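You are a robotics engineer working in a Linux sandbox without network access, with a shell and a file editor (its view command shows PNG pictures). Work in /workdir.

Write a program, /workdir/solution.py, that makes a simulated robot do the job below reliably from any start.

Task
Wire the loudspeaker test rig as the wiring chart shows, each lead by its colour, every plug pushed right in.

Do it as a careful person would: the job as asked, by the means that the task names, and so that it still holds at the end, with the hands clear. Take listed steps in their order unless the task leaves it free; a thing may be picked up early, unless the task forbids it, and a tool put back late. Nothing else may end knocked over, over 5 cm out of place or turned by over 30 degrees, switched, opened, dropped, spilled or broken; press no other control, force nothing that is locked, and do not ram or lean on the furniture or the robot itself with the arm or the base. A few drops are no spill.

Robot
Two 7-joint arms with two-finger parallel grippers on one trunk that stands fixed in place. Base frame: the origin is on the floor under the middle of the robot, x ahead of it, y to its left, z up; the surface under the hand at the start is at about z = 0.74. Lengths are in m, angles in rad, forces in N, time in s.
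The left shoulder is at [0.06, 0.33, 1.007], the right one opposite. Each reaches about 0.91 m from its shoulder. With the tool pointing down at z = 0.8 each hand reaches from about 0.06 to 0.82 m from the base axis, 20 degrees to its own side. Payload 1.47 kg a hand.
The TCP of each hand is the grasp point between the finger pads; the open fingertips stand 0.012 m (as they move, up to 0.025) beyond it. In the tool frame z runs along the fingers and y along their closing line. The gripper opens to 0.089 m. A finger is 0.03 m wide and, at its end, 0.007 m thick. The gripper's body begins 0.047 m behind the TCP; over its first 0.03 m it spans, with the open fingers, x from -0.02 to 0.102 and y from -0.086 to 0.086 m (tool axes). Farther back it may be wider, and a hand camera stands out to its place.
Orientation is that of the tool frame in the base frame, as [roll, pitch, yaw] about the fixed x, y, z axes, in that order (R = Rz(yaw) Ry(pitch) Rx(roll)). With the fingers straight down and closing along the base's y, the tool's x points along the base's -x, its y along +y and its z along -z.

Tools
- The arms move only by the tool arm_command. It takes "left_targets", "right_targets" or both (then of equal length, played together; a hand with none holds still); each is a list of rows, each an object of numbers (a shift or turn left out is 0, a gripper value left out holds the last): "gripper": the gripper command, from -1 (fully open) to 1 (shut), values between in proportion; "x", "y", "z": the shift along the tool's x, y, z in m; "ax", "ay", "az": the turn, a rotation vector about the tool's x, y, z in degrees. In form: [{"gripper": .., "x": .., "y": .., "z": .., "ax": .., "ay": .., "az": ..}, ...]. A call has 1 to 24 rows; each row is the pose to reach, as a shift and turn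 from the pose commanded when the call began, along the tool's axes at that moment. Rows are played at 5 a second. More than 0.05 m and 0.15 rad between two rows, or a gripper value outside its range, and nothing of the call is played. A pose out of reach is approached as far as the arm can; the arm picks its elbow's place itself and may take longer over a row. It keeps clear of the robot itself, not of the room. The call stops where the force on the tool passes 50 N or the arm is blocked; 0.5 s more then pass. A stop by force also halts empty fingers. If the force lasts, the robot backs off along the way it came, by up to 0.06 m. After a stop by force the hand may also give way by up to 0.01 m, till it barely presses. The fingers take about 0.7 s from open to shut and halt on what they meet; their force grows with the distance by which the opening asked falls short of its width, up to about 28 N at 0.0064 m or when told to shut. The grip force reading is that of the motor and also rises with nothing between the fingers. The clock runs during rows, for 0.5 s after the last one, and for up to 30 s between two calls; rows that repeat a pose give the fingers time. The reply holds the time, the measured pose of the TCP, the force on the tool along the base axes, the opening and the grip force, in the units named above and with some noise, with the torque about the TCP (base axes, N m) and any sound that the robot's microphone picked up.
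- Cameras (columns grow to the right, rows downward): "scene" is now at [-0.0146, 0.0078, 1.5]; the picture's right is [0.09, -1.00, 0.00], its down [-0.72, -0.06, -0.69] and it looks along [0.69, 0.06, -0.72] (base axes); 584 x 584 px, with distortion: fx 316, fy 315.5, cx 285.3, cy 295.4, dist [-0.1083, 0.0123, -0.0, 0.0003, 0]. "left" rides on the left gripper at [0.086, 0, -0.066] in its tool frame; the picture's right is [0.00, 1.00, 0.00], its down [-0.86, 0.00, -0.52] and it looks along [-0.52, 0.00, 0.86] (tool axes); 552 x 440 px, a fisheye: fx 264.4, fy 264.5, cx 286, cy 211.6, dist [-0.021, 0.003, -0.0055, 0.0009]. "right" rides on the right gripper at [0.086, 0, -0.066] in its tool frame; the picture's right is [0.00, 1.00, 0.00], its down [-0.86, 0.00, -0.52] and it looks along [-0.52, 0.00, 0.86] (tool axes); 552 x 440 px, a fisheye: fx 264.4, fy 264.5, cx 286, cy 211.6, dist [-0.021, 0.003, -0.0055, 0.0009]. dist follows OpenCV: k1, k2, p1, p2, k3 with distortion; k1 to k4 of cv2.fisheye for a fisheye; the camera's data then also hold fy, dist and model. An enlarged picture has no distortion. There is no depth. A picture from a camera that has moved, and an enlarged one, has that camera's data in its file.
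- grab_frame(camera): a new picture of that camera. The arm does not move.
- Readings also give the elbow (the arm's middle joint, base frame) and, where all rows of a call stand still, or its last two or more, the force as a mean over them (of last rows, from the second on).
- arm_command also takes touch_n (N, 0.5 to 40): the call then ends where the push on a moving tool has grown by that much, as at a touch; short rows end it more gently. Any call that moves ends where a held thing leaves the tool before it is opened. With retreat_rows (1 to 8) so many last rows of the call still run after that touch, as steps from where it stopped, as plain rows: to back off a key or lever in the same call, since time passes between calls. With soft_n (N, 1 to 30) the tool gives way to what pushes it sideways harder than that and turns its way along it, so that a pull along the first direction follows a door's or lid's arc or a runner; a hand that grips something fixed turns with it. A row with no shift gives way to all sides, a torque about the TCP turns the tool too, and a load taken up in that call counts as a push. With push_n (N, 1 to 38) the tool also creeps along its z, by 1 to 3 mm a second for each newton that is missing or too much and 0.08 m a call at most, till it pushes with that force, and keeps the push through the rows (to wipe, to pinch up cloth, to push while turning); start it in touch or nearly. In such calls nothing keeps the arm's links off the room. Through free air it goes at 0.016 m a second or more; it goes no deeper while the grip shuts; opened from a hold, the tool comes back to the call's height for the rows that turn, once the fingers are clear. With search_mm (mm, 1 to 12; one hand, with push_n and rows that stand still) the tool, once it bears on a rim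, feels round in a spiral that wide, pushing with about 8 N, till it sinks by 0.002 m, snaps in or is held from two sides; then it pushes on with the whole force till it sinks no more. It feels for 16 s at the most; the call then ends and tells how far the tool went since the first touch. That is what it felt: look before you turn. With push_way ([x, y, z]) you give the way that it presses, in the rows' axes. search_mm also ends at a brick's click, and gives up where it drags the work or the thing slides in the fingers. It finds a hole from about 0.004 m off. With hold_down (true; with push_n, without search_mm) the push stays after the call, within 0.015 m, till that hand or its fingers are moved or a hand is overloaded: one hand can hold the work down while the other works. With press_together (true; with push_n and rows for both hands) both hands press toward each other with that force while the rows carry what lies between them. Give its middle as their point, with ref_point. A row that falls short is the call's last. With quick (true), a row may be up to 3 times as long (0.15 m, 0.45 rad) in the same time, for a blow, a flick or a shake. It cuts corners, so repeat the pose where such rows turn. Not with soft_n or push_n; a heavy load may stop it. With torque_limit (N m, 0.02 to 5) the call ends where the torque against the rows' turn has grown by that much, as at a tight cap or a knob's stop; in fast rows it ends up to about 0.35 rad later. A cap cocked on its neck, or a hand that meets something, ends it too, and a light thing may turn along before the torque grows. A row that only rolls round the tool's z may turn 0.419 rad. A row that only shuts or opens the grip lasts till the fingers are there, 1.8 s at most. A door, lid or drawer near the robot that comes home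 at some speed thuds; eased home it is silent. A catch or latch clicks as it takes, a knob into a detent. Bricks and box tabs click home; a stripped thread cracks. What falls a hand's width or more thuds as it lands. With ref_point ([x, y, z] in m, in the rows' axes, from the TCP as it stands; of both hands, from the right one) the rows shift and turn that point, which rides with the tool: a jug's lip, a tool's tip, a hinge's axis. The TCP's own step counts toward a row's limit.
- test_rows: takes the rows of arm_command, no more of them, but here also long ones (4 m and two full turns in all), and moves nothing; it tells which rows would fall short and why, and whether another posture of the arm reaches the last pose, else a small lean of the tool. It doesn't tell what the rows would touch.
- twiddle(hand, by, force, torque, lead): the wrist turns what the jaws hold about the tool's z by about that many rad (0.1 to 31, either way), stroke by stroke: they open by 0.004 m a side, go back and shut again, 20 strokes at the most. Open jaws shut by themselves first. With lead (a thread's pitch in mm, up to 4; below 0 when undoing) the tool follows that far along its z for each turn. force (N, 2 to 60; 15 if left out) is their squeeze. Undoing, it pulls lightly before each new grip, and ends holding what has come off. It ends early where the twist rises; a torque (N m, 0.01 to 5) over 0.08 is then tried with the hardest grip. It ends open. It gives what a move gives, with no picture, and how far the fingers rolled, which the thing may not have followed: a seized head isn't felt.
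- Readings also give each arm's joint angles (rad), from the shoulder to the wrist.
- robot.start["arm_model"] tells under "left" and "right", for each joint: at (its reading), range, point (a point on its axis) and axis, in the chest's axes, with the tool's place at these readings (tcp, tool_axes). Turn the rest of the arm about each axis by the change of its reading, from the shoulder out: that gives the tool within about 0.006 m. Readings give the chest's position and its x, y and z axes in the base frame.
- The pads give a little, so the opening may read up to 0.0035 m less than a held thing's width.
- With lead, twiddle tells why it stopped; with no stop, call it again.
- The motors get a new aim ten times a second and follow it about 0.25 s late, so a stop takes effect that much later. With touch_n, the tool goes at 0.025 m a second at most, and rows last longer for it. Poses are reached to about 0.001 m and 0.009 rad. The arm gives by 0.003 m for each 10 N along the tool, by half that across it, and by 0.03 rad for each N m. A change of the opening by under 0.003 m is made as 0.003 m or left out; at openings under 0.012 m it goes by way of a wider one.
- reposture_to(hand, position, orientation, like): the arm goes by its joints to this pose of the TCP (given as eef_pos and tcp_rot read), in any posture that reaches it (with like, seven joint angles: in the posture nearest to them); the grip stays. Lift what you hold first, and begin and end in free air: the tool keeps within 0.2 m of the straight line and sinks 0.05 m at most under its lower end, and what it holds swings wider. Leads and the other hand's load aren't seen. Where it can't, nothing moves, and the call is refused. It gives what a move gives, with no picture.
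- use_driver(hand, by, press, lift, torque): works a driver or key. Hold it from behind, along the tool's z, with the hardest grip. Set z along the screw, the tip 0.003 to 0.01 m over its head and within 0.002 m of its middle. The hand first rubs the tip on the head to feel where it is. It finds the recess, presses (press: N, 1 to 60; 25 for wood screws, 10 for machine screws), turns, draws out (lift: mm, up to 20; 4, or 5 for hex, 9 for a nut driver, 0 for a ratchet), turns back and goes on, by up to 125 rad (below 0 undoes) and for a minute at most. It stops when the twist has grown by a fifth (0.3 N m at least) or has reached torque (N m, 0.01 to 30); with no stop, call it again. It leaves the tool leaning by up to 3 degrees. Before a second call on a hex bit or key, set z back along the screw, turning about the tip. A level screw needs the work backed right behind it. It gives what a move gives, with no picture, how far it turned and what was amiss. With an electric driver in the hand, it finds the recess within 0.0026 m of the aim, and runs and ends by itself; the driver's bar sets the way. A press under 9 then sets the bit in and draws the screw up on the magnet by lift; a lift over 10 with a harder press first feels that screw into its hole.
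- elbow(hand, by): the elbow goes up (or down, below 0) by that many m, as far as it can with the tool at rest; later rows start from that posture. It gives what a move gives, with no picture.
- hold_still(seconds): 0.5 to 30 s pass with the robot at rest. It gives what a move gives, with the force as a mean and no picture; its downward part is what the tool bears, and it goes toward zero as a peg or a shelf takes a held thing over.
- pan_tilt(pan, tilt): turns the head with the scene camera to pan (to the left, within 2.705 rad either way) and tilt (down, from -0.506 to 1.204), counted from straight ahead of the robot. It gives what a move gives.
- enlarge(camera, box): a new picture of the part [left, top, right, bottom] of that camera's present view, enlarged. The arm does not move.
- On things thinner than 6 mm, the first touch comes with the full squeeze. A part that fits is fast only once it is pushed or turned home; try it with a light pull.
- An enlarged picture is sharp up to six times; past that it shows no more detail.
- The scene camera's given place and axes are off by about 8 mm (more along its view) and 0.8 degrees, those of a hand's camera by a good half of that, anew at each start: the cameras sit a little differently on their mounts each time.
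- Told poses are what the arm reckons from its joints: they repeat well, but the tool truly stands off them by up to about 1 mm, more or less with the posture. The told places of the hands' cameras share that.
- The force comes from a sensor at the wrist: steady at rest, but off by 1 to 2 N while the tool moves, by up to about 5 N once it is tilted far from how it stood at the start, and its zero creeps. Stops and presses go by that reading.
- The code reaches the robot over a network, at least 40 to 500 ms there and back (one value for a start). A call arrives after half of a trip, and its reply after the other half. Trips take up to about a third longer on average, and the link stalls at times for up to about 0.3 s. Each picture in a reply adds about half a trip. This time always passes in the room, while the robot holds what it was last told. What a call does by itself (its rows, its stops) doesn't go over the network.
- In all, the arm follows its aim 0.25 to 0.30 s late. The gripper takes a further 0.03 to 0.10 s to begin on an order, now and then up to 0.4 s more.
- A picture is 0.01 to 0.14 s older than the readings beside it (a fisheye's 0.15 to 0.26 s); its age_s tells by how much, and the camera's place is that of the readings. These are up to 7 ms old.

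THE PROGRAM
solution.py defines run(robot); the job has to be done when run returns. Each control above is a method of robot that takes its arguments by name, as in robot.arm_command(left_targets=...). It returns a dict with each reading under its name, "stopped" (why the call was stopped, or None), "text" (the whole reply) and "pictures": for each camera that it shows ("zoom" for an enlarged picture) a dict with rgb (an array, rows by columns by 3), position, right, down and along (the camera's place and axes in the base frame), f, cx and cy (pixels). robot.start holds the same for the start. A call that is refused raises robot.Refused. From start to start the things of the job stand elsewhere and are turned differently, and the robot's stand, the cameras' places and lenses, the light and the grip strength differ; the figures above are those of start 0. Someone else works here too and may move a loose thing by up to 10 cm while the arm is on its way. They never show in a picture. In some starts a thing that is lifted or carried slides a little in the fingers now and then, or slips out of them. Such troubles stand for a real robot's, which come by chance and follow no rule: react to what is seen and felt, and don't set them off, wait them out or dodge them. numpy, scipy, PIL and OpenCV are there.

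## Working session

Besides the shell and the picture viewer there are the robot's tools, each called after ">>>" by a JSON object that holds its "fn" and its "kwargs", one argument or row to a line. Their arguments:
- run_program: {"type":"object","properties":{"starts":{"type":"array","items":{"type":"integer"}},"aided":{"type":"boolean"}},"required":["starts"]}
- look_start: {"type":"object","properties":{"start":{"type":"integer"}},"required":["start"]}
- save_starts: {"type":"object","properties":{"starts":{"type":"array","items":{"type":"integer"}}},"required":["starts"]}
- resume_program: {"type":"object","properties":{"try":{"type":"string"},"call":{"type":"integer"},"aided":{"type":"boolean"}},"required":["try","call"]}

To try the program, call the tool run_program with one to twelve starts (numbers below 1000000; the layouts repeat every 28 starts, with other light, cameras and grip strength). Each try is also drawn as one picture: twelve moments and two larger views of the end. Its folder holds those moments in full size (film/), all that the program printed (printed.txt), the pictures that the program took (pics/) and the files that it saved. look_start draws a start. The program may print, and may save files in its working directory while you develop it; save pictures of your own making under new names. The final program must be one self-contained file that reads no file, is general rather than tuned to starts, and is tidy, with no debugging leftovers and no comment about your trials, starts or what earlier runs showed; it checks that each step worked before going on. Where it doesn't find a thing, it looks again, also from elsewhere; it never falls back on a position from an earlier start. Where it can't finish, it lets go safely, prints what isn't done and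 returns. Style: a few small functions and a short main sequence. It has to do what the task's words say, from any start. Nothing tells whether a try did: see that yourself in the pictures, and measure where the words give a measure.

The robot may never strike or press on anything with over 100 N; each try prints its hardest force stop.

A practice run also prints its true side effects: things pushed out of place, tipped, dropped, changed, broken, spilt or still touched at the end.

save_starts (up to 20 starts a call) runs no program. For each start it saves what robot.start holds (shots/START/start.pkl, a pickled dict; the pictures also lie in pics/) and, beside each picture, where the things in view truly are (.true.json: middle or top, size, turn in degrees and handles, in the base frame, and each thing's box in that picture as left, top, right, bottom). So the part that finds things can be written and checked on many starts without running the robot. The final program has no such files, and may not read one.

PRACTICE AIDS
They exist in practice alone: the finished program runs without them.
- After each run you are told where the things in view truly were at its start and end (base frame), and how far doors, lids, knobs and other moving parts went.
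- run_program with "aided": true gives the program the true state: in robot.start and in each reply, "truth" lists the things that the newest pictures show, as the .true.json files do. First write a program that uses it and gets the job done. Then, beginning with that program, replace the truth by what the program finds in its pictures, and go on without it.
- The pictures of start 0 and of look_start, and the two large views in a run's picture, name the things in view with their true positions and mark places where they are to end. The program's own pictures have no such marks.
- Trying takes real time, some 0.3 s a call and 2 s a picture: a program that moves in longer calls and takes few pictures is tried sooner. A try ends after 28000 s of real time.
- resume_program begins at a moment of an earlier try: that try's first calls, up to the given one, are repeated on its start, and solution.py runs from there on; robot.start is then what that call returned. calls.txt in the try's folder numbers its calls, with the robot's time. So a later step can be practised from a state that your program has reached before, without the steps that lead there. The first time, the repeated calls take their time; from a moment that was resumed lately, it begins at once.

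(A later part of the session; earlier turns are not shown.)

```bash
cd /workdir/dev; cat src/70_work*
```

```text
# ---------------------------------------------------------------- wiring

def locate(arm, rig, job):
    """Look at a plug closely from two places; gives it as it truly lies."""
    colour, guess = job.colour, job.plug
    way, middle = wiring_way(rig, job, 0, 0), guess.front - guess.axis * BARREL / 2
    pictures, window = [], middle + 0.045 * np.array(list(product((-1, 1), (-1, 1), (0,))))
    for pose in way.aside, way.above:
        arm.move(pose)
        pictures.append(arm.look(window, 0))
    found = [peak for height in (0.007, 0.015, 0.024, 0.036, 0.053) for peak in peaks(
        *spot_plugs(pictures, colour, np.r_[middle[:2], rig.origin[2] - RIG_HEIGHT + height], np.eye(3), (0.06, 0.06)), 0.1)[:1]]
    found = [plug for _, plug in sorted(found, key=lambda peak: -peak[0])[:2]] + [guess]
    score, plug = max((fit_plug(pictures, colour, plug) for plug in found), key=lambda fit: fit[0])
    log('  located', round(score, 2), rig.local(plug.front) * 1000 + [0, 0, 46], 'head', round(np.degrees(heading_of(plug.axis) - rig.heading)), 'dip', round(np.degrees(np.arcsin(-plug.axis[2]))), 'moved', (plug.front - guess.front) * 1000)  # DEV
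    dump('locate', pictures=pictures, colour=colour, plug=plug, guess=guess, origin=rig.origin, heading=rig.heading)  # DEV
    if score < 0.38:
        rig.mistaken.append((colour, guess.front))
        raise Trouble(f'the {colour} plug is not where it seemed to be')
    sight = plug.front - np.mean([picture['position'] for picture in pictures], 0)
    for ground in rig.origin[2] - RIG_HEIGHT, rig.origin[2]:
        height = plug.front[2] - ground - KINDS[colour].radius
        if abs(height) < 0.0035:  # it rests there
            axis = plug.axis if abs(plug.axis[2]) > 0.1 else level(heading_of(plug.axis))
            plug = Plug(plug.front - height * sight / sight[2], axis)
    return plug


def straddle(arm, kind, grasp):
    """Lower the fingers on both sides of a plug, spreading them against what is in the way; tells if they got down."""
    gap = 2 * kind.radius + 0.009
    arm.grip(gap)
    arm.move(shifted(grasp, 0.03 * UP), shifted(grasp, 0.012 * UP), step=0.02)
    for tries in range(3):
        if tries:
            arm.grip(gap + 0.016)
            arm.shift(0.008 * UP)
            arm.grip(gap - 0.002)
        touched = arm.feel((grasp[2] - 0.003 - arm.pose[2]) * UP, 4)
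        log('  down', touched, 'high', round((arm.pose[2] - grasp[2]) * 1000, 1), arm.read('force'))  # DEV
        if arm.pose[2] < grasp[2] + 0.0015 + 0.01 * abs(grasp[5]):
            return True
    return False


def pick(arm, job):
    """Take the job's plug by its barrel; gives how it lies in the tool frame."""
    kind, plug = KINDS[job.colour], job.plug
    if not straddle(arm, kind, grasp_pose(kind, plug, job.roll)):
        raise Hemmed(f'something lay in the way beside the {job.colour} plug')
    arm.grip(0)
    log('  gripped', arm.read('finger_gap'), arm.read('finger_force'), arm.read('force'))  # DEV
    if not holding(arm, kind):
        raise Trouble(f'the fingers did not close on the {job.colour} plug')
    return Plug((plug.front - arm.pose[:3]) @ arm.axes * [1, 0, 1], unit(plug.axis @ arm.axes * [1, 0, 1]))


def pull_clear(arm, rig, job, shift):
    """Take a plug as well as it can be taken and lay it down by so much aside; tells whether the arm had a way."""
    kind, options = KINDS[job.colour], []
    over = np.r_[(job.plug.front[:2] + rig.home[:2]) / 2, rig.home[2]]
    over = np.r_[over, heading_of(over - arm.chain.points[0]), 0, 0]
    for roll, along, way_round, tilt in product(np.arange(-0.3, 0.31, 0.1), (0.012, 0), (1, -1), (0, -0.2, 0.2)):
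        middle, axis = job.plug.front + (along - BARREL / 2) * job.plug.axis, way_round * job.plug.axis
        grasp = grasp_pose(kind, Plug(middle + axis * BARREL / 2, unit(axis + tilt * UP)), roll)
        way = [over] + [shifted(grasp, by) for by in (0.06 * UP, 0 * UP, shift + 0.02 * UP, shift + 0.08 * UP)]
        options.append((way, 4 * abs(roll) + 3 * abs(tilt) - 20 * along))
    ways, costs = zip(*options)
    try:
        _, above, grasp, _, _ = ways[set_out(arm, rig, ways, np.array(costs), leeway=1.3)]
    except Trouble:
        return False
    with suppress(Trouble):
        arm.move(above)
        straddle(arm, kind, grasp)
        arm.grip(0)
        log('  pull clear', arm.side, arm.read('finger_gap'), (shift @ rig.axes * 1000).round(), grasp[4:].round(2))  # DEV
        if arm.read('finger_gap') > 0.008:
            arm.move(shifted(arm.pose, 0.02 * UP), shifted(arm.pose, shift + 0.02 * UP), step=0.015)
            arm.feel(-0.022 * UP, 4)
    arm.grip(2 * kind.radius + 0.009)
    return True


def make_room(arm, rig, table, jobs):
    """Pull the first of these jobs' plugs that the arm can get at to a better place."""
    go_home(arm, rig)
    for job in {id(job.plug): job for job in jobs}.values():
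        if pull_clear(arm, rig, job, better_place(arm, rig, table, job)):
            return


def holding(arm, kind):
    return -0.003 < arm.read('finger_gap') - 2 * kind.radius < 0.0015


def put_back(arm, kind, way):
    """Lay the held plug down where it was taken, by the way it came."""
    if 0.003 < arm.read('finger_gap') < 0.017 and np.linalg.norm((arm.pose - way.grasp)[:3]) > 0.01:
        back = np.array([way.gate, way.halfway, way.towed, way.lifted])
        back = back[np.linalg.norm(wrap(back - arm.pose) * [1, 1, 1, 0.1, 0.1, 0.1], axis=1).argmin():]
        with suppress(Trouble):
            arm.shift(UP * max(0, back[0, 2] - arm.pose[2]), step=0.01)
            arm.move(*back, shifted(way.grasp, 0.025 * UP), step=0.03)
        arm.feel((way.grasp[2] - arm.pose[2]) * UP, 4)
    arm.grip(2 * kind.radius + 0.009)


def aim(arm, rig, job, hold, heading):
    """Look at the held plug over its socket; gives how it is held, and the socket's place if that is seen clear."""
    kind, place = KINDS[job.colour], rig.sockets[job.socket]
    aside = 0.5 * arm.mount_error[0] * level(heading - np.pi / 2)  # so that the camera sees it between the fingers
    arm.move(shifted(seat_pose(hold, place, heading), (kind.pin + 0.022) * UP + aside), step=0.02)
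    picture = arm.look([arm.at(hold.front - 0.04 * hold.axis), place], 16)
    score, seen = fit_held(arm, picture, job.colour, hold)
    ring = find_socket(picture, place, 0.002, 0.006, 0.0002)
    log('  aim', round(score, 2), (seen.front * 1000).round(1), 'lean', round(np.degrees(np.arcsin(seen.axis[2])), 1), 'moved', ((seen.front - hold.front) * 1000).round(1), 'ring', round(float(NOW['ring']), 2), None if ring is None else ((ring - place) * 1000).round(1)[:2], arm.read('finger_gap'))  # DEV
    dump('aim', pictures=[picture], colour=job.colour, hold=hold, seen=seen, tcp=arm.pose[:3], axes=arm.axes, socket=place, ring=ring)  # DEV
    if score < 0.55 or not holding(arm, kind):
        raise Trouble(f'the {job.colour} plug has slipped in the fingers')
    return seen, None if crossed(picture, place) else ring


def aim_clear(arm, rig, job, hold, heading):
    """Aim; while a cord lies over the socket, stroke it aside with the pin just clear of the lid and aim again."""
    hold, place = aim(arm, rig, job, hold, heading)
    for stroke in (0, -0.035, 0.025, 0), (0.012, -0.03), (-0.012, 0.025):
        if place is None:
            log('NOTE sweep')  # DEV
            low = seat_pose(hold, rig.sockets[job.socket] + (KINDS[job.colour].pin + 0.0018) * UP, heading)
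            arm.move(shifted(low, stroke[0] * level(heading) + 0.02 * UP))
            for along in stroke:
                arm.feel(low[:3] + along * level(heading) - arm.pose[:3], 4)
            arm.shift(0.02 * UP)
            hold, place = aim(arm, rig, job, hold, heading)
    return hold, rig.sockets[job.socket] if place is None else place


def approach(arm, kind, hold, place, heading):
    """Lead the pin to the hole along the line of sight, on which its place is least sure; gives the force at rest."""
    tip = hold.front + (kind.pin - 0.6 * kind.pin_radius) * hold.axis
    pose = pose_with(tip, place, heading, np.arccos(hold.axis[2]))
    sight = tool_axes(pose) @ unit(tip - CAMERA_AT)
    arm.move(shifted(pose, -0.009 * sight), step=0.01)
    rest = arm.read('force')
    for along in np.arange(-0.004, 0.0061, 0.002):
        arm.nudge(place + along * sight - arm.at(tip))
        log('   sight', round(along * 1000), ((arm.at(tip) - place - along * sight) * 1000).round(1), (arm.read('force') - rest).round(1))  # DEV
        if np.linalg.norm(arm.read('force') - rest) > 1.2:
            break
    return rest


def press(arm, rest, lowest, most):
    """Push down in steps, giving way sideways, and ease off; gives the height and the force that were reached."""
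    asked = arm.pose[:3]
    for _ in range(20):
        force = arm.read('force') - rest
        if arm.pose[2] < lowest or force[2] > most:
            break
        step = force * [0.0005, 0.0005, 0] - np.clip((most - force[2]) / 4000, 0.003, 0.005) * UP
        asked = asked + step
        if arm.nudge(step):
            asked = arm.pose[:3]
            break
        NOW['snap'] |= 'snap' in str(arm.reading.get('heard'))  # DEV
        log('   press', round((arm.pose[2] - lowest) * 1000, 1), (arm.read('force') - rest).round(1), arm.reading.get('heard'))  # DEV
    NOW['force'] = force.round(1)  # DEV
    height = arm.pose[2]
    log('   lead', ((arm.pose[:3] - asked) * 1000).round(1))  # DEV
    arm.nudge(0.9 * (arm.pose[:3] - asked))
    log('   eased', (arm.read('force') - rest).round(1))  # DEV
    for _ in range(3):
        if np.linalg.norm(arm.read('force') - rest) > 7:
            arm.nudge(0.0003 * (arm.read('force') - rest))
            log('   eased', (arm.read('force') - rest).round(1))  # DEV
    return height, force[2]


def insert(arm, rig, job, hold, heading):
    """Push the held plug into its socket as far as it goes easily and let go; gives the place of its front."""
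    kind = KINDS[job.colour]
    for _ in range(3):
        hold, place = aim_clear(arm, rig, job, hold, heading)
        rest = approach(arm, kind, hold, place, heading)
        seated, touched = seat_pose(hold, place, heading)[2], arm.pose[2]
        NOW['snap'] = False  # DEV
        reached, _ = press(arm, rest, seated + 0.002, 11)
        proud = reached - seated
        log('  enter touch', round((seated + kind.pin - touched) * 1000, 1), 'depth', round((kind.pin - proud) * 1000, 1), NOW['snap'], NOW['force'])  # DEV
        if not holding(arm, kind) or kind.pin - proud + touched - reached > 0.0065:
            arm.grip(CLEAR_GAP)
            return place + max(proud, 0) * UP
        dump('rim', pictures=[arm.look([arm.at(hold.front - 0.04 * hold.axis), place], 16)], colour=job.colour, hold=hold, seen=hold, tcp=arm.pose[:3], axes=arm.axes, socket=place, ring=place)  # DEV
        arm.shift(0.015 * UP, step=0.005)
    raise Trouble(f'the {job.colour} plug did not enter its socket')


def push_home(arm, rig, job, front, heading, most):
    """Take a standing plug by its relief and push firmly on the barrel's end; gives how proud it then stands."""
    kind = KINDS[job.colour]
    hold = nominal_hold(kind)
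    hold = Plug(hold.front + (BARREL - 0.003) * hold.axis - [0, 0, 0.0065], hold.axis)
    for lift in np.arange(0.003, kind.pin + 0.005, 0.006):
        pose = seat_pose(hold, front + lift * UP, heading)
        arm.move(pose, gap=CLEAR_GAP, step=0.015)
        if np.linalg.norm((arm.pose - pose)[:3]) > 0.001:
            arm.move(pose)
        rest = arm.read('force')
        arm.grip(0)
        log('   relief', round(lift * 1000), arm.read('finger_gap'), (arm.read('force') - rest).round(1))  # DEV
        if arm.read('finger_gap') < 0.0095:
            break
        arm.grip(CLEAR_GAP)
    seated, gap = seat_pose(hold, np.r_[front[:2], rig.origin[2]], heading)[2], arm.read('finger_gap')
    NOW['snap'] = False  # DEV
    reached, force = press(arm, rest, seated - 0.007, most) if gap > 0.0045 else (seated, 0)
    log('  shoulder', NOW['snap'], gap, round((reached - seated) * 1000, 1), NOW['force'] * bool(force))  # DEV
    arm.grip(CLEAR_GAP)
    return reached - seated if force > 20 else None


def make_fast(arm, rig, job, front, way):
    """Push a plug home until it both feels and looks right in; tells whether it does, or None if it is gone."""
    place = np.r_[front[:2], rig.origin[2]]
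    for most in 32, 34, 38, 38:
        felt = push_home(arm, rig, job, front, way.seat[3], most)
        arm.move(way.away, step=0.02)
        picture = arm.look([place, place + 0.05 * UP], 16)
        if felt is None and find_socket(picture, place, 0.002, 0.0075, 0.0002) is not None:
            return None
        seen = standing(picture, job.colour, place)
        log('  truth', [round(t['centre'][2] * 1000 - (798 if KINDS[job.colour].pin < 0.02 else 790), 1) for t in NOW['truth'] or [] if t['name'].startswith(job.colour + ' plug') and np.linalg.norm((t['centre'] - front)[:2]) < 0.015])  # DEV
        if felt is not None and felt < 0.002 and seen < 0.0015:
            return True
        front = place + (max(seen, 0) - 0.002) * UP
    return False


def plug_in(arm, rig, job):
    """Take the job's plug to its socket and push it home."""
    kind, job = KINDS[job.colour], job._replace(plug=locate(arm, rig, job))
    ways, costs = wiring_ways(rig, job)
    try:
        way = ways[set_out(arm, rig, [way[2:] for way in ways], costs, reluctance=3, leeway=1.7)]
    except Trouble as trouble:
        raise Hemmed(str(trouble))
    log('  way heading', round(np.degrees(way.seat[3] - rig.home[3])), 'bend', round(way.halfway[3] - way.seat[3], 1))  # DEV
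    try:
        hold = pick(arm, job)
        arm.move(way.lifted, way.towed, way.halfway, way.gate, step=0.03)
        front = insert(arm, rig, job, hold, way.seat[3])
    except Trouble as trouble:
        log('NOTE', trouble, arm.read('finger_gap'))  # DEV
        put_back(arm, kind, way)
        raise
    fast = make_fast(arm, rig, job, front, way)
    if fast is not None:
        rig.filled[job.socket] = fast
    arm.move(way.risen, way.end)
    if not fast:
        raise Trouble(f'the {job.colour} plug is not right in its socket')


def wire(arm, rig, wiring):
    """Plug in one plug after the other, until all are in or too much has gone wrong."""
    failed, troubles = [], 0
    while len(rig.filled) < len(SOCKET_U) and troubles < 12:
        empty, jobs = {colour: sorted(set(pair) - set(rig.filled)) for colour, pair in wiring.items()}, []
        try:
            table = look_round(arm, rig, {colour: sockets for colour, sockets in empty.items() if sockets})
            offers = [offer for colour in table.plugs
                      for offer in possible_jobs(arm, rig, table, colour, empty[colour], failed)]
            costs, jobs = zip(*sorted(offers, key=lambda offer: offer[0]))
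            jobs = [job := choose(arm, rig, jobs, costs)]
            log('>>', job.colour, (rig.local(job.plug.front) * 1000).round()[:2], 'socket', job.socket, 'REV' * bool(job.facing), 'roll%.2f' % job.roll if job.roll else '', 'tow', (job.tow @ rig.axes * 1000).round(), 'trail', NOW.get('trail', {}).get(id(job.tow)) if len(empty[job.colour]) > 1 else '')  # DEV
            plug_in(arm, rig, job)
        except Trouble as trouble:
            log('TROUBLE', trouble)  # DEV
            failed, troubles = failed + list(jobs[:1]), troubles + 1
            if isinstance(trouble, Hemmed):
                make_room(arm, rig, table, jobs)
        go_home(arm, rig)


def run(robot):
    robot = Spy(robot)  # DEV
    NOW['near'] = lambda arm: nearness(arm, rig, arm.read('joint angles')[None]).max().round(1)  # DEV
    left, right, done = Arm(robot, 'left'), Arm(robot, 'right'), {}
    try:
        rig = find_rig(robot)
        arm, idle = (right, left) if rig.heading < -0.4 else (left, right)
        done = rig.filled
        park(idle, rig)
        go_home(arm, rig)
        calibrate(arm, rig)
        wiring = read_chart(arm, rig)
        log(wiring, 'STATE', arm.side, arm.mount_error.tolist(), arm.cast.tolist(), rig.origin.tolist(), rig.heading, rig.chart[0].tolist())  # DEV
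        wire(arm, rig, wiring)
    except Trouble as trouble:
        print(f'Stopped: {trouble}.')
        log('TROUBLE', trouble)  # DEV
    missing = [str(socket + 1) for socket in range(len(SOCKET_U)) if not done.get(socket)]
    print(f'Not done: no plug is right in at socket {", ".join(missing)}.' if missing else 'All plugs are in.')
    log('END', sorted(k for k in rig.filled if rig.filled[k]))  # DEV
    for u in 0.12, 0.33:  # DEV
        with suppress(Trouble):  # DEV
            set_out(arm, rig, [[rig.home, rig.pose(u, 0.17, 0.14, 0, 0.9)]]); arm.move(rig.pose(u, 0.17, 0.14, 0, 0.9))  # DEV
            dump('end', pictures=[arm.look(rig.at([[u - 0.15, 0, 0], [u + 0.15, 0, 0.12]]), 0)]); arm.move(rig.home)  # DEV
```

```bash
cd /workdir/dev; cat src/30_rig* src/40_survey*
```

```text
# ---------------------------------------------------------------- the rig and the room round it

class Rig:
    """The row of boxes with its sockets, and the room that is left round it."""

    def __init__(self, origin, heading):
        self.put(origin, heading)
        self.chart = CHART_FOOT - [0.05, 0, 0], CHART_SIZE[0] + 0.15
        self.filled, self.mistaken, self.home_u = {}, [], 0.22

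    def put(self, origin, heading):
        self.origin, self.heading, self.axes = np.array(origin), heading, turn(heading * UP)
        self.sockets = self.at(SOCKET_U[:, None] * [1, 0, 0])

    def at(self, local):
        return self.origin + np.asarray(local) @ self.axes.T

    def local(self, points):
        return (points - self.origin) @ self.axes

    def pose(self, u, v, w, heading=0.0, tilt=0.0):
        """A pose in the rig's frame; at heading 0 the camera is on the side away from the chart."""
        return np.r_[self.at([u, v, w]), self.heading - np.pi / 2 + heading, tilt, 0]

    @property
    def home(self):
        return self.pose(self.home_u, 0.12, 0.23)

    def distance(self, points):
        """How far these points are from the table, the wall and all that stands there."""
        def from_box(p, low, high):
            return np.linalg.norm(np.maximum(np.maximum(low - p, p - high), 0), axis=-1)
        p, (foot, width) = self.local(points), self.chart
        gaps = [p[..., 2] + RIG_HEIGHT, WALL_V - p[..., 1],
                from_box(p, [LIDS[0][0], LID_FRONT, -1], [LIDS[-1][1], LID_BACK, 0]),
                from_box(p, [LIDS[-1][1] + 0.035, -0.1, -1], [2, 1, 0]),
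                from_box((p - foot) @ CHART_AXES, [0, 0, -0.15], [width, CHART_SIZE[1], 0])]
        gaps += [from_box(p, [SOCKET_U[i], 0, 0], [SOCKET_U[i], 0, 0.04]) - 0.007 for i in self.filled]
        return np.min(gaps, 0)


def nearness(arm, rig, q, miss=0):
    """How near postures come to things, the joints' ends and the end of reach: 1 is too near."""
    centres, radii = arm.chain.balls(q)
    play = np.minimum(q - arm.chain.limits[0], arm.chain.limits[1] - q)
    return np.column_stack([np.exp((radii - rig.distance(centres)) / (0.2 * radii)), np.exp(-(play - 0.01) / 0.1),
                            np.exp((0.55 - q[:, 3]) / 0.2), np.zeros(len(q)) + miss / 0.002])


def plan(arm, rig, ways, costs, reluctance, leeway):
    """The best of these ways, which begin at one pose: its number and a posture to swing to first."""
    ways, now = np.array([joined(arm.pose, way) for way in ways]), arm.read('joint angles')
    q, worst, limit = now[None], 0, np.maximum(leeway, 1.1 * nearness(arm, rig, now[None]))
    for pose in between(ways[0, 0], ways[0, 1], 0.06, 0.3):
        q, miss = arm.chain.follow(q, pose[None])
        worst = np.maximum(worst, nearness(arm, rig, q, miss))
    postures = arm.chain.postures(ways[0, 1]) if reluctance < NEVER else np.zeros((0, 7))
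    worst = np.vstack([worst] + [nearness(arm, rig, np.linspace(now, end, 13)[1:]).max(0) for end in postures])
    effort = np.r_[0, reluctance + 0.1 * np.abs(postures - now).max(1, initial=0)]
    starts = np.vstack([q, postures])
    start, way = np.nonzero(np.tile(np.all(worst < limit, 1, keepdims=True), len(ways)))
    q, worst = starts[start], worst[start]
    for leg in range(1, ways.shape[1] - 1):
        for poses in between(ways[:, leg], ways[:, leg + 1], 0.06, 0.3):
            if len(q):
                q, miss = arm.chain.follow(q, poses[way])
                worst = np.maximum(worst, nearness(arm, rig, q, miss))
                start, way, q, worst = (x[np.all(worst < limit, 1)] for x in (start, way, q, worst))
    if not len(q):
        raise Trouble(f'the {arm.side} arm has no clear way')
    cost = worst.sum(1) + effort[start] + (costs + np.zeros(len(ways)))[way]
    best = cost.argmin()
    log('  plan', cost[best].round(2), way[best], 'of', len(ways), 'swing' * bool(start[best]), {k: v for k, v in enumerate(worst[best].round(1).tolist()) if v > 0.1})  # DEV
    NOW['cost'] = cost[best], worst[best]  # DEV
    return way[best], starts[start[best]] if start[best] else None


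def set_out(arm, rig, ways, costs=0, reluctance=0.15, leeway=1.0):
    """Go to where the ways begin, in a posture that suits the best of them; gives its number."""
    best, posture = plan(arm, rig, ways, costs, reluctance, leeway)
    if posture is not None:
        arm.swing(ways[best][0], posture)
        best, _ = plan(arm, rig, ways, costs, NEVER, 1.2 * leeway)
    if np.abs(wrap(arm.pose - ways[best][0])).max() > 0.01:
        arm.move(ways[best][0])
    return best


def park(arm, rig):
    """Take the hand up and out to its own side."""
    shoulder, pose = arm.chain.points[0], arm.pose
    above, ways = np.r_[pose[:2], max(pose[2], 1.08), pose[3:]], []
    for bearing in np.sign(shoulder[1]) * np.arange(0.6, -0.7, -0.2):
        turned = bearing - heading_of(pose[:3] - shoulder)
        ways.append([above, np.r_[shoulder + 0.38 * level(bearing) + 0.12 * UP, pose[3] + turned, 0, 0]])
    arm.move(*ways[set_out(arm, rig, ways, np.arange(len(ways)), NEVER)])


def go_home(arm, rig):
    """Bring the open hand to its place over the leads, where the upper arm leans out a little."""
    while np.linalg.norm(rig.home[:2] - arm.chain.points[0, :2]) < 0.54:
        rig.home_u += 0.01
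    inward = (rig.home - arm.pose)[:3] * [1, 1, 0]
    rise = rig.home[2] + 0.06 * (rig.local(arm.pose[:3])[1] > 0.25) - arm.pose[2]
    for leeway in 1, 2, np.inf:
        with suppress(Trouble):
            if rise > 0.01:
                ways = [[arm.pose, shifted(arm.pose, rise * UP + share * inward)] for share in (0, 0.25, 0.5, 1)]
                arm.move(ways[set_out(arm, rig, ways, np.arange(4), NEVER, leeway)][1])
                rise = 0
            set_out(arm, rig, [[rig.home]], leeway=leeway)
            if arm.read('finger_gap') < 0.08:
                arm.grip(FULL_GAP)
            return
    raise Trouble(f'the {arm.side} arm has no clear way back')
# ---------------------------------------------------------------- finding the rig and reading the chart

def edges(image):
    """An image's changes of colour and brightness, with strong ones toned down."""
    vivid = image @ np.float32(2 * np.eye(3) - 0.5)
    return np.tanh((cv2.GaussianBlur(vivid, (0, 0), 0.8) - cv2.GaussianBlur(vivid, (0, 0), 5)) / 20)


def match_lids(pictures, step=0.005):
    """The score and the rig of the best fit of the four lids to the pictures as seen from above."""
    u, v = np.meshgrid(np.arange(-0.045, 0.51, step), np.arange(-0.06, 0.08, step))
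    pattern = np.full(u.shape + (3,), 135, np.float32)
    for first, last, rgb in LIDS:
        pattern[(u > first) & (u < last) & (v > LID_FRONT) & (v < LID_BACK)] = rgb
    middle, span = np.array([0.55, 0, TABLE_Z + RIG_HEIGHT]), np.arange(-0.65, 0.65, step)
    best = -1, None
    for heading in np.radians(np.arange(-90, 90, 2.0)):
        axes = turn(heading * UP)
        grid = plane(middle, axes[:, 0], axes[:, 1], span, span)
        views = [edges(sample(picture['rgb'], project(picture, grid))) for picture in pictures]
        scores = [cv2.matchTemplate(view, edges(pattern), cv2.TM_CCOEFF_NORMED) for view in views]
        score = np.sum(np.clip(scores, 0, 1) ** 2, 0)
        if score.max() > best[0]:
            corner = grid[np.unravel_index(score.argmax(), score.shape)]
            best = score.max(), Rig(corner - axes @ [u[0, 0], v[0, 0], 0], heading)
    return best


def find_rig(robot):
    """Where the rig roughly is; the head looks round if the first pictures do not show it."""
    pictures = list(robot.start['pictures'].values())
    for pan in (0.0, -0.5, 0.5, None):
        score, rig = match_lids(pictures)
        if score > 0.2:
            return rig
        if pan is not None:
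            robot.pan_tilt(pan=pan, tilt=0.85)
            pictures = pictures[:3] + [robot.grab_frame(camera='scene')['pictures']['scene']]
    raise Trouble('the rig was not found')


def ringness(picture, grid, radius):
    """For each point of a grid, how much the picture round it consists of rings, from 0 to 1."""
    grey = cv2.GaussianBlur(sample(picture['rgb'], project(picture, grid)).mean(2, dtype=np.float32), (0, 0), 0.7)
    n = round(radius / np.linalg.norm(grid[0, 1] - grid[0, 0]))
    band = np.ceil(np.hypot(*np.mgrid[-n:n + 1, -n:n + 1])).clip(1)

    def mean(image, mask):
        return cv2.filter2D(image, -1, np.float32(mask / mask.sum()))
    middle = mean(grey, band <= n)
    rings = sum((band == k).sum() * (mean(grey, band == k) - middle) ** 2 for k in range(1, n + 1))
    whole = cv2.erode(np.uint8(within(picture, grid)), np.uint8(band <= n), borderValue=0)
    return whole * rings / (band <= n).sum() / (mean(grey * grey, band <= n) - middle ** 2 + 20)


def find_socket(picture, guess, reach, radius=0.0085, step=0.0003):
    """The middle of the socket near `guess`, at its height, or None."""
    span = np.arange(-1, 1, step / (reach + radius)) * (reach + radius)
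    score = ringness(picture, plane(guess, *np.eye(3)[:2], span, span), radius)
    row, column = np.unravel_index(score.argmax(), score.shape)
    near = score[row - 1:row + 2, column - 1:column + 2]
    NOW['ring'] = score.max()  # DEV
    if score.max() < 0.55 or near.min() <= 0:
        return None
    fine = [(a - c) / (2 * (a - 2 * b + c)) for a, b, c in (near[1], near[:, 1])]
    return guess + np.r_[span[[column, row]] + step * np.array(fine), 0]


def find_row(pictures, rig, step=0.001):
    """Shift and turn the rig so that its sockets fall on rings; tells whether they do."""
    u, v = np.arange(-0.06, 0.53, step), np.arange(-0.06, 0.06, step)
    score = np.max([ringness(p, plane(rig.origin, *rig.axes.T[:2], u, v), 0.0085) for p in pictures], 0)
    score = cv2.dilate(score, np.ones((3, 3)))
    across, share = np.arange(-0.044, 0.045, 0.002), SOCKET_U / SOCKET_U[-1]
    ends = np.array(list(product(np.arange(-0.03, 0.031, 0.002), np.arange(-0.018, 0.019, 0.006), across, across)))
    start, stretch, first, last = ends.T[..., None]
    columns, rows = SOCKET_U + start + stretch * (share - 0.5), first + (last - first) * share
    total = score[np.rint((rows - v[0]) / step).astype(int), np.rint((columns - u[0]) / step).astype(int)].mean(1)
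    start, _, first, last = ends[total.argmax()]
    log('row', total.max(), ends[total.argmax()])  # DEV
    rig.put(rig.at([start, first, 0]), rig.heading + (last - first) / SOCKET_U[-1])
    return total.max() > 0.4


def find_sockets(arm, rig):
    """Pictures that show the row of sockets; where they do not, the lids are looked for anew from further out."""
    for aside in 0.06, 0.12, 0.09:
        pictures = [arm.snap(rig.sockets[part], 40) for part in (slice(0, 4), slice(4, 8), slice(8, 12))]
        if find_row(pictures, rig):
            return pictures
        arm.shift(0.05 * UP - aside * rig.axes[:, 1])
        _, seen = match_lids([arm.ask('grab_frame', camera=name)['pictures'][name] for name in ('scene', arm.side)])
        rig.put(seen.origin, seen.heading)
        go_home(arm, rig)
    raise Trouble('the sockets were not found')


def adjust(arm, rig, pictures, reach):
    """Fit the camera's mount and the sockets to the rings in the pictures; gives the misses in metres."""
    seen = []
    for picture in pictures:
        true = remount(picture, arm.mount_error)
        found = {i: find_socket(true, rig.sockets[i], reach) for i in np.flatnonzero(within(true, rig.sockets))}
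        found = {i: place for i, place in found.items() if place is not None}
        if found:
            places = np.array(list(found.values()))
            scale = ((places - true['position']) @ true['along'])[:, None] / true['f']
            seen.append((picture, list(found), project(true, places), scale))
    if not seen:
        raise Trouble('the sockets were not found')

    def misses(x):
        rig.put(x[6:9], x[9])
        return np.concatenate([(project(remount(picture, x[:6]), rig.sockets[which]) - pixels) * scale
                               for picture, which, pixels, scale in seen]).ravel()
    fit = least_squares(lambda x: np.r_[misses(x) / 0.0003, x[:3] / 0.006, x[3:6] / 0.008,
                                        (x[8] - TABLE_Z - RIG_HEIGHT) / 0.004],
                        np.r_[arm.mount_error, rig.origin, rig.heading], loss='soft_l1', x_scale=0.001)
    arm.mount_error = fit.x[:6]
    log('adjust', [len(s[1]) for s in seen], (fit.x[:6] * 1000).round(1), fit.x[6:10], np.percentile(np.abs(misses(fit.x)), [50, 90, 100]) * 1000)  # DEV
    return np.abs(misses(fit.x))


def calibrate(arm, rig):
    """Find the sockets and the true mount of the hand's camera, from several sides."""
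    pictures = find_sockets(arm, rig)
    adjust(arm, rig, pictures, 0.012)
    for u, v, w, heading, tilt in [(0.10, 0.0, 0.09, -1.2, 0), (0.15, 0.05, 0.07, 0, 1.2),
                                   (0.32, 0.05, 0.07, 0, 1.2), (0.36, 0.0, 0.09, 1.2, 0)]:
        changes = np.array(list(product([0, -0.4, 0.4, -0.8, 0.8], [1, 0.7, 0.3], [0, -0.08, 0.08])))
        ways = [[rig.home, rig.pose(u + du, v, w, heading + turned, tilt * share)] for turned, share, du in changes]
        arm.move(ways[set_out(arm, rig, ways, np.abs(changes - [0, 1, 0]) @ [2, 4, 4])][1])
        nearest = np.argsort(np.linalg.norm(rig.sockets - arm.at([0, 0, 0.05]), axis=1))[:4]
        pictures.append(arm.snap(rig.sockets[nearest], 25))
        adjust(arm, rig, pictures, 0.012)
        arm.move(rig.home)
    misses = adjust(arm, rig, pictures, 0.003)
    dump('calib', pictures=pictures, error=arm.mount_error, origin=rig.origin, heading=rig.heading, sockets=rig.sockets)  # DEV
    if np.sum(misses < 0.001) < 30:
        raise Trouble("the hand's camera could not be calibrated")
    table = plane(rig.at([0.1, 0.08, -RIG_HEIGHT]), *rig.axes.T[:2], *np.tile(np.arange(0, 0.2, 0.004), (2, 1)))
    picture = arm.look(table.reshape(-1, 3))
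    grey = np.median(sample(picture['rgb'], project(picture, table)), (0, 1))
    arm.cast = grey / grey.mean()


def chart_dots(picture, rig, step=0.001):
    """The colours and the places of the chart's twelve dots."""
    axes, u, up = rig.axes @ CHART_AXES, np.arange(-0.1, 0.56, step), np.arange(0.13, 0.25, step)
    grid = plane(rig.at(CHART_FOOT), axes[:, 0], axes[:, 1], u, up)
    discs = cv2.dilate(ringness(picture, grid, 0.014), np.ones((3, 3)))
    share = SOCKET_U / SOCKET_U[-1]
    heights = np.arange(0.14, 0.24, 0.002)
    rows = np.array([(start, width, height - rise, height + rise) for start, width, height, rise in product(
        np.arange(-0.09, 0.14, 0.002), np.arange(0.34, 0.41, 0.003), heights, np.arange(-0.008, 0.009, 0.004))])
    columns = np.rint((rows[:, :1] + rows[:, 1:2] * share - u[0]) / step).astype(int)
    lines = np.rint((rows[:, 2:3] + (rows[:, 3:] - rows[:, 2:3]) * share - up[0]) / step).astype(int)
    best = discs[lines, columns].mean(1).argmax()
    flat = cv2.GaussianBlur(sample(picture['rgb'], project(picture, grid)), (0, 0), 2)
    log('chart', discs[lines[best], columns[best]].round(2), rows[best])  # DEV
    return flat[lines[best], columns[best]] / picture['cast'], grid[lines[best], columns[best]]


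def read_chart(arm, rig):
    """Which two sockets each colour joins; also notes where the chart stands."""
    for u, tilt in (0.22, -0.8), (0.14, -0.6), (0.30, -0.6), (0.22, -0.3):
        way = [rig.home, rig.pose(u, 0.12, 0.23, 0, tilt)]
        set_out(arm, rig, [way])
        arm.move(way[1])
        picture = arm.look(rig.at([[-0.06, 0.39, 0.11], [0.54, 0.39, 0.11]]), 0)
        dump('chart', pictures=[picture], origin=rig.origin, heading=rig.heading)  # DEV
        arm.move(rig.home)
        colours, places = chart_dots(picture, rig)
        wanted = chroma(np.array([kind.rgb for kind in KINDS.values()]))
        nearest = np.linalg.norm(chroma(colours)[:, None] - 0.85 * wanted, axis=2).argmin(1)
        wiring = {colour: np.flatnonzero(nearest == k).tolist() for k, colour in enumerate(KINDS)}
        if all(len(sockets) == 2 for sockets in wiring.values()):
            rig.chart = np.r_[rig.local(places[[0, -1]])[:, 0].mean() - 0.225, CHART_FOOT[1:]], 0.45
            return wiring
    raise Trouble('the chart could not be read')
```

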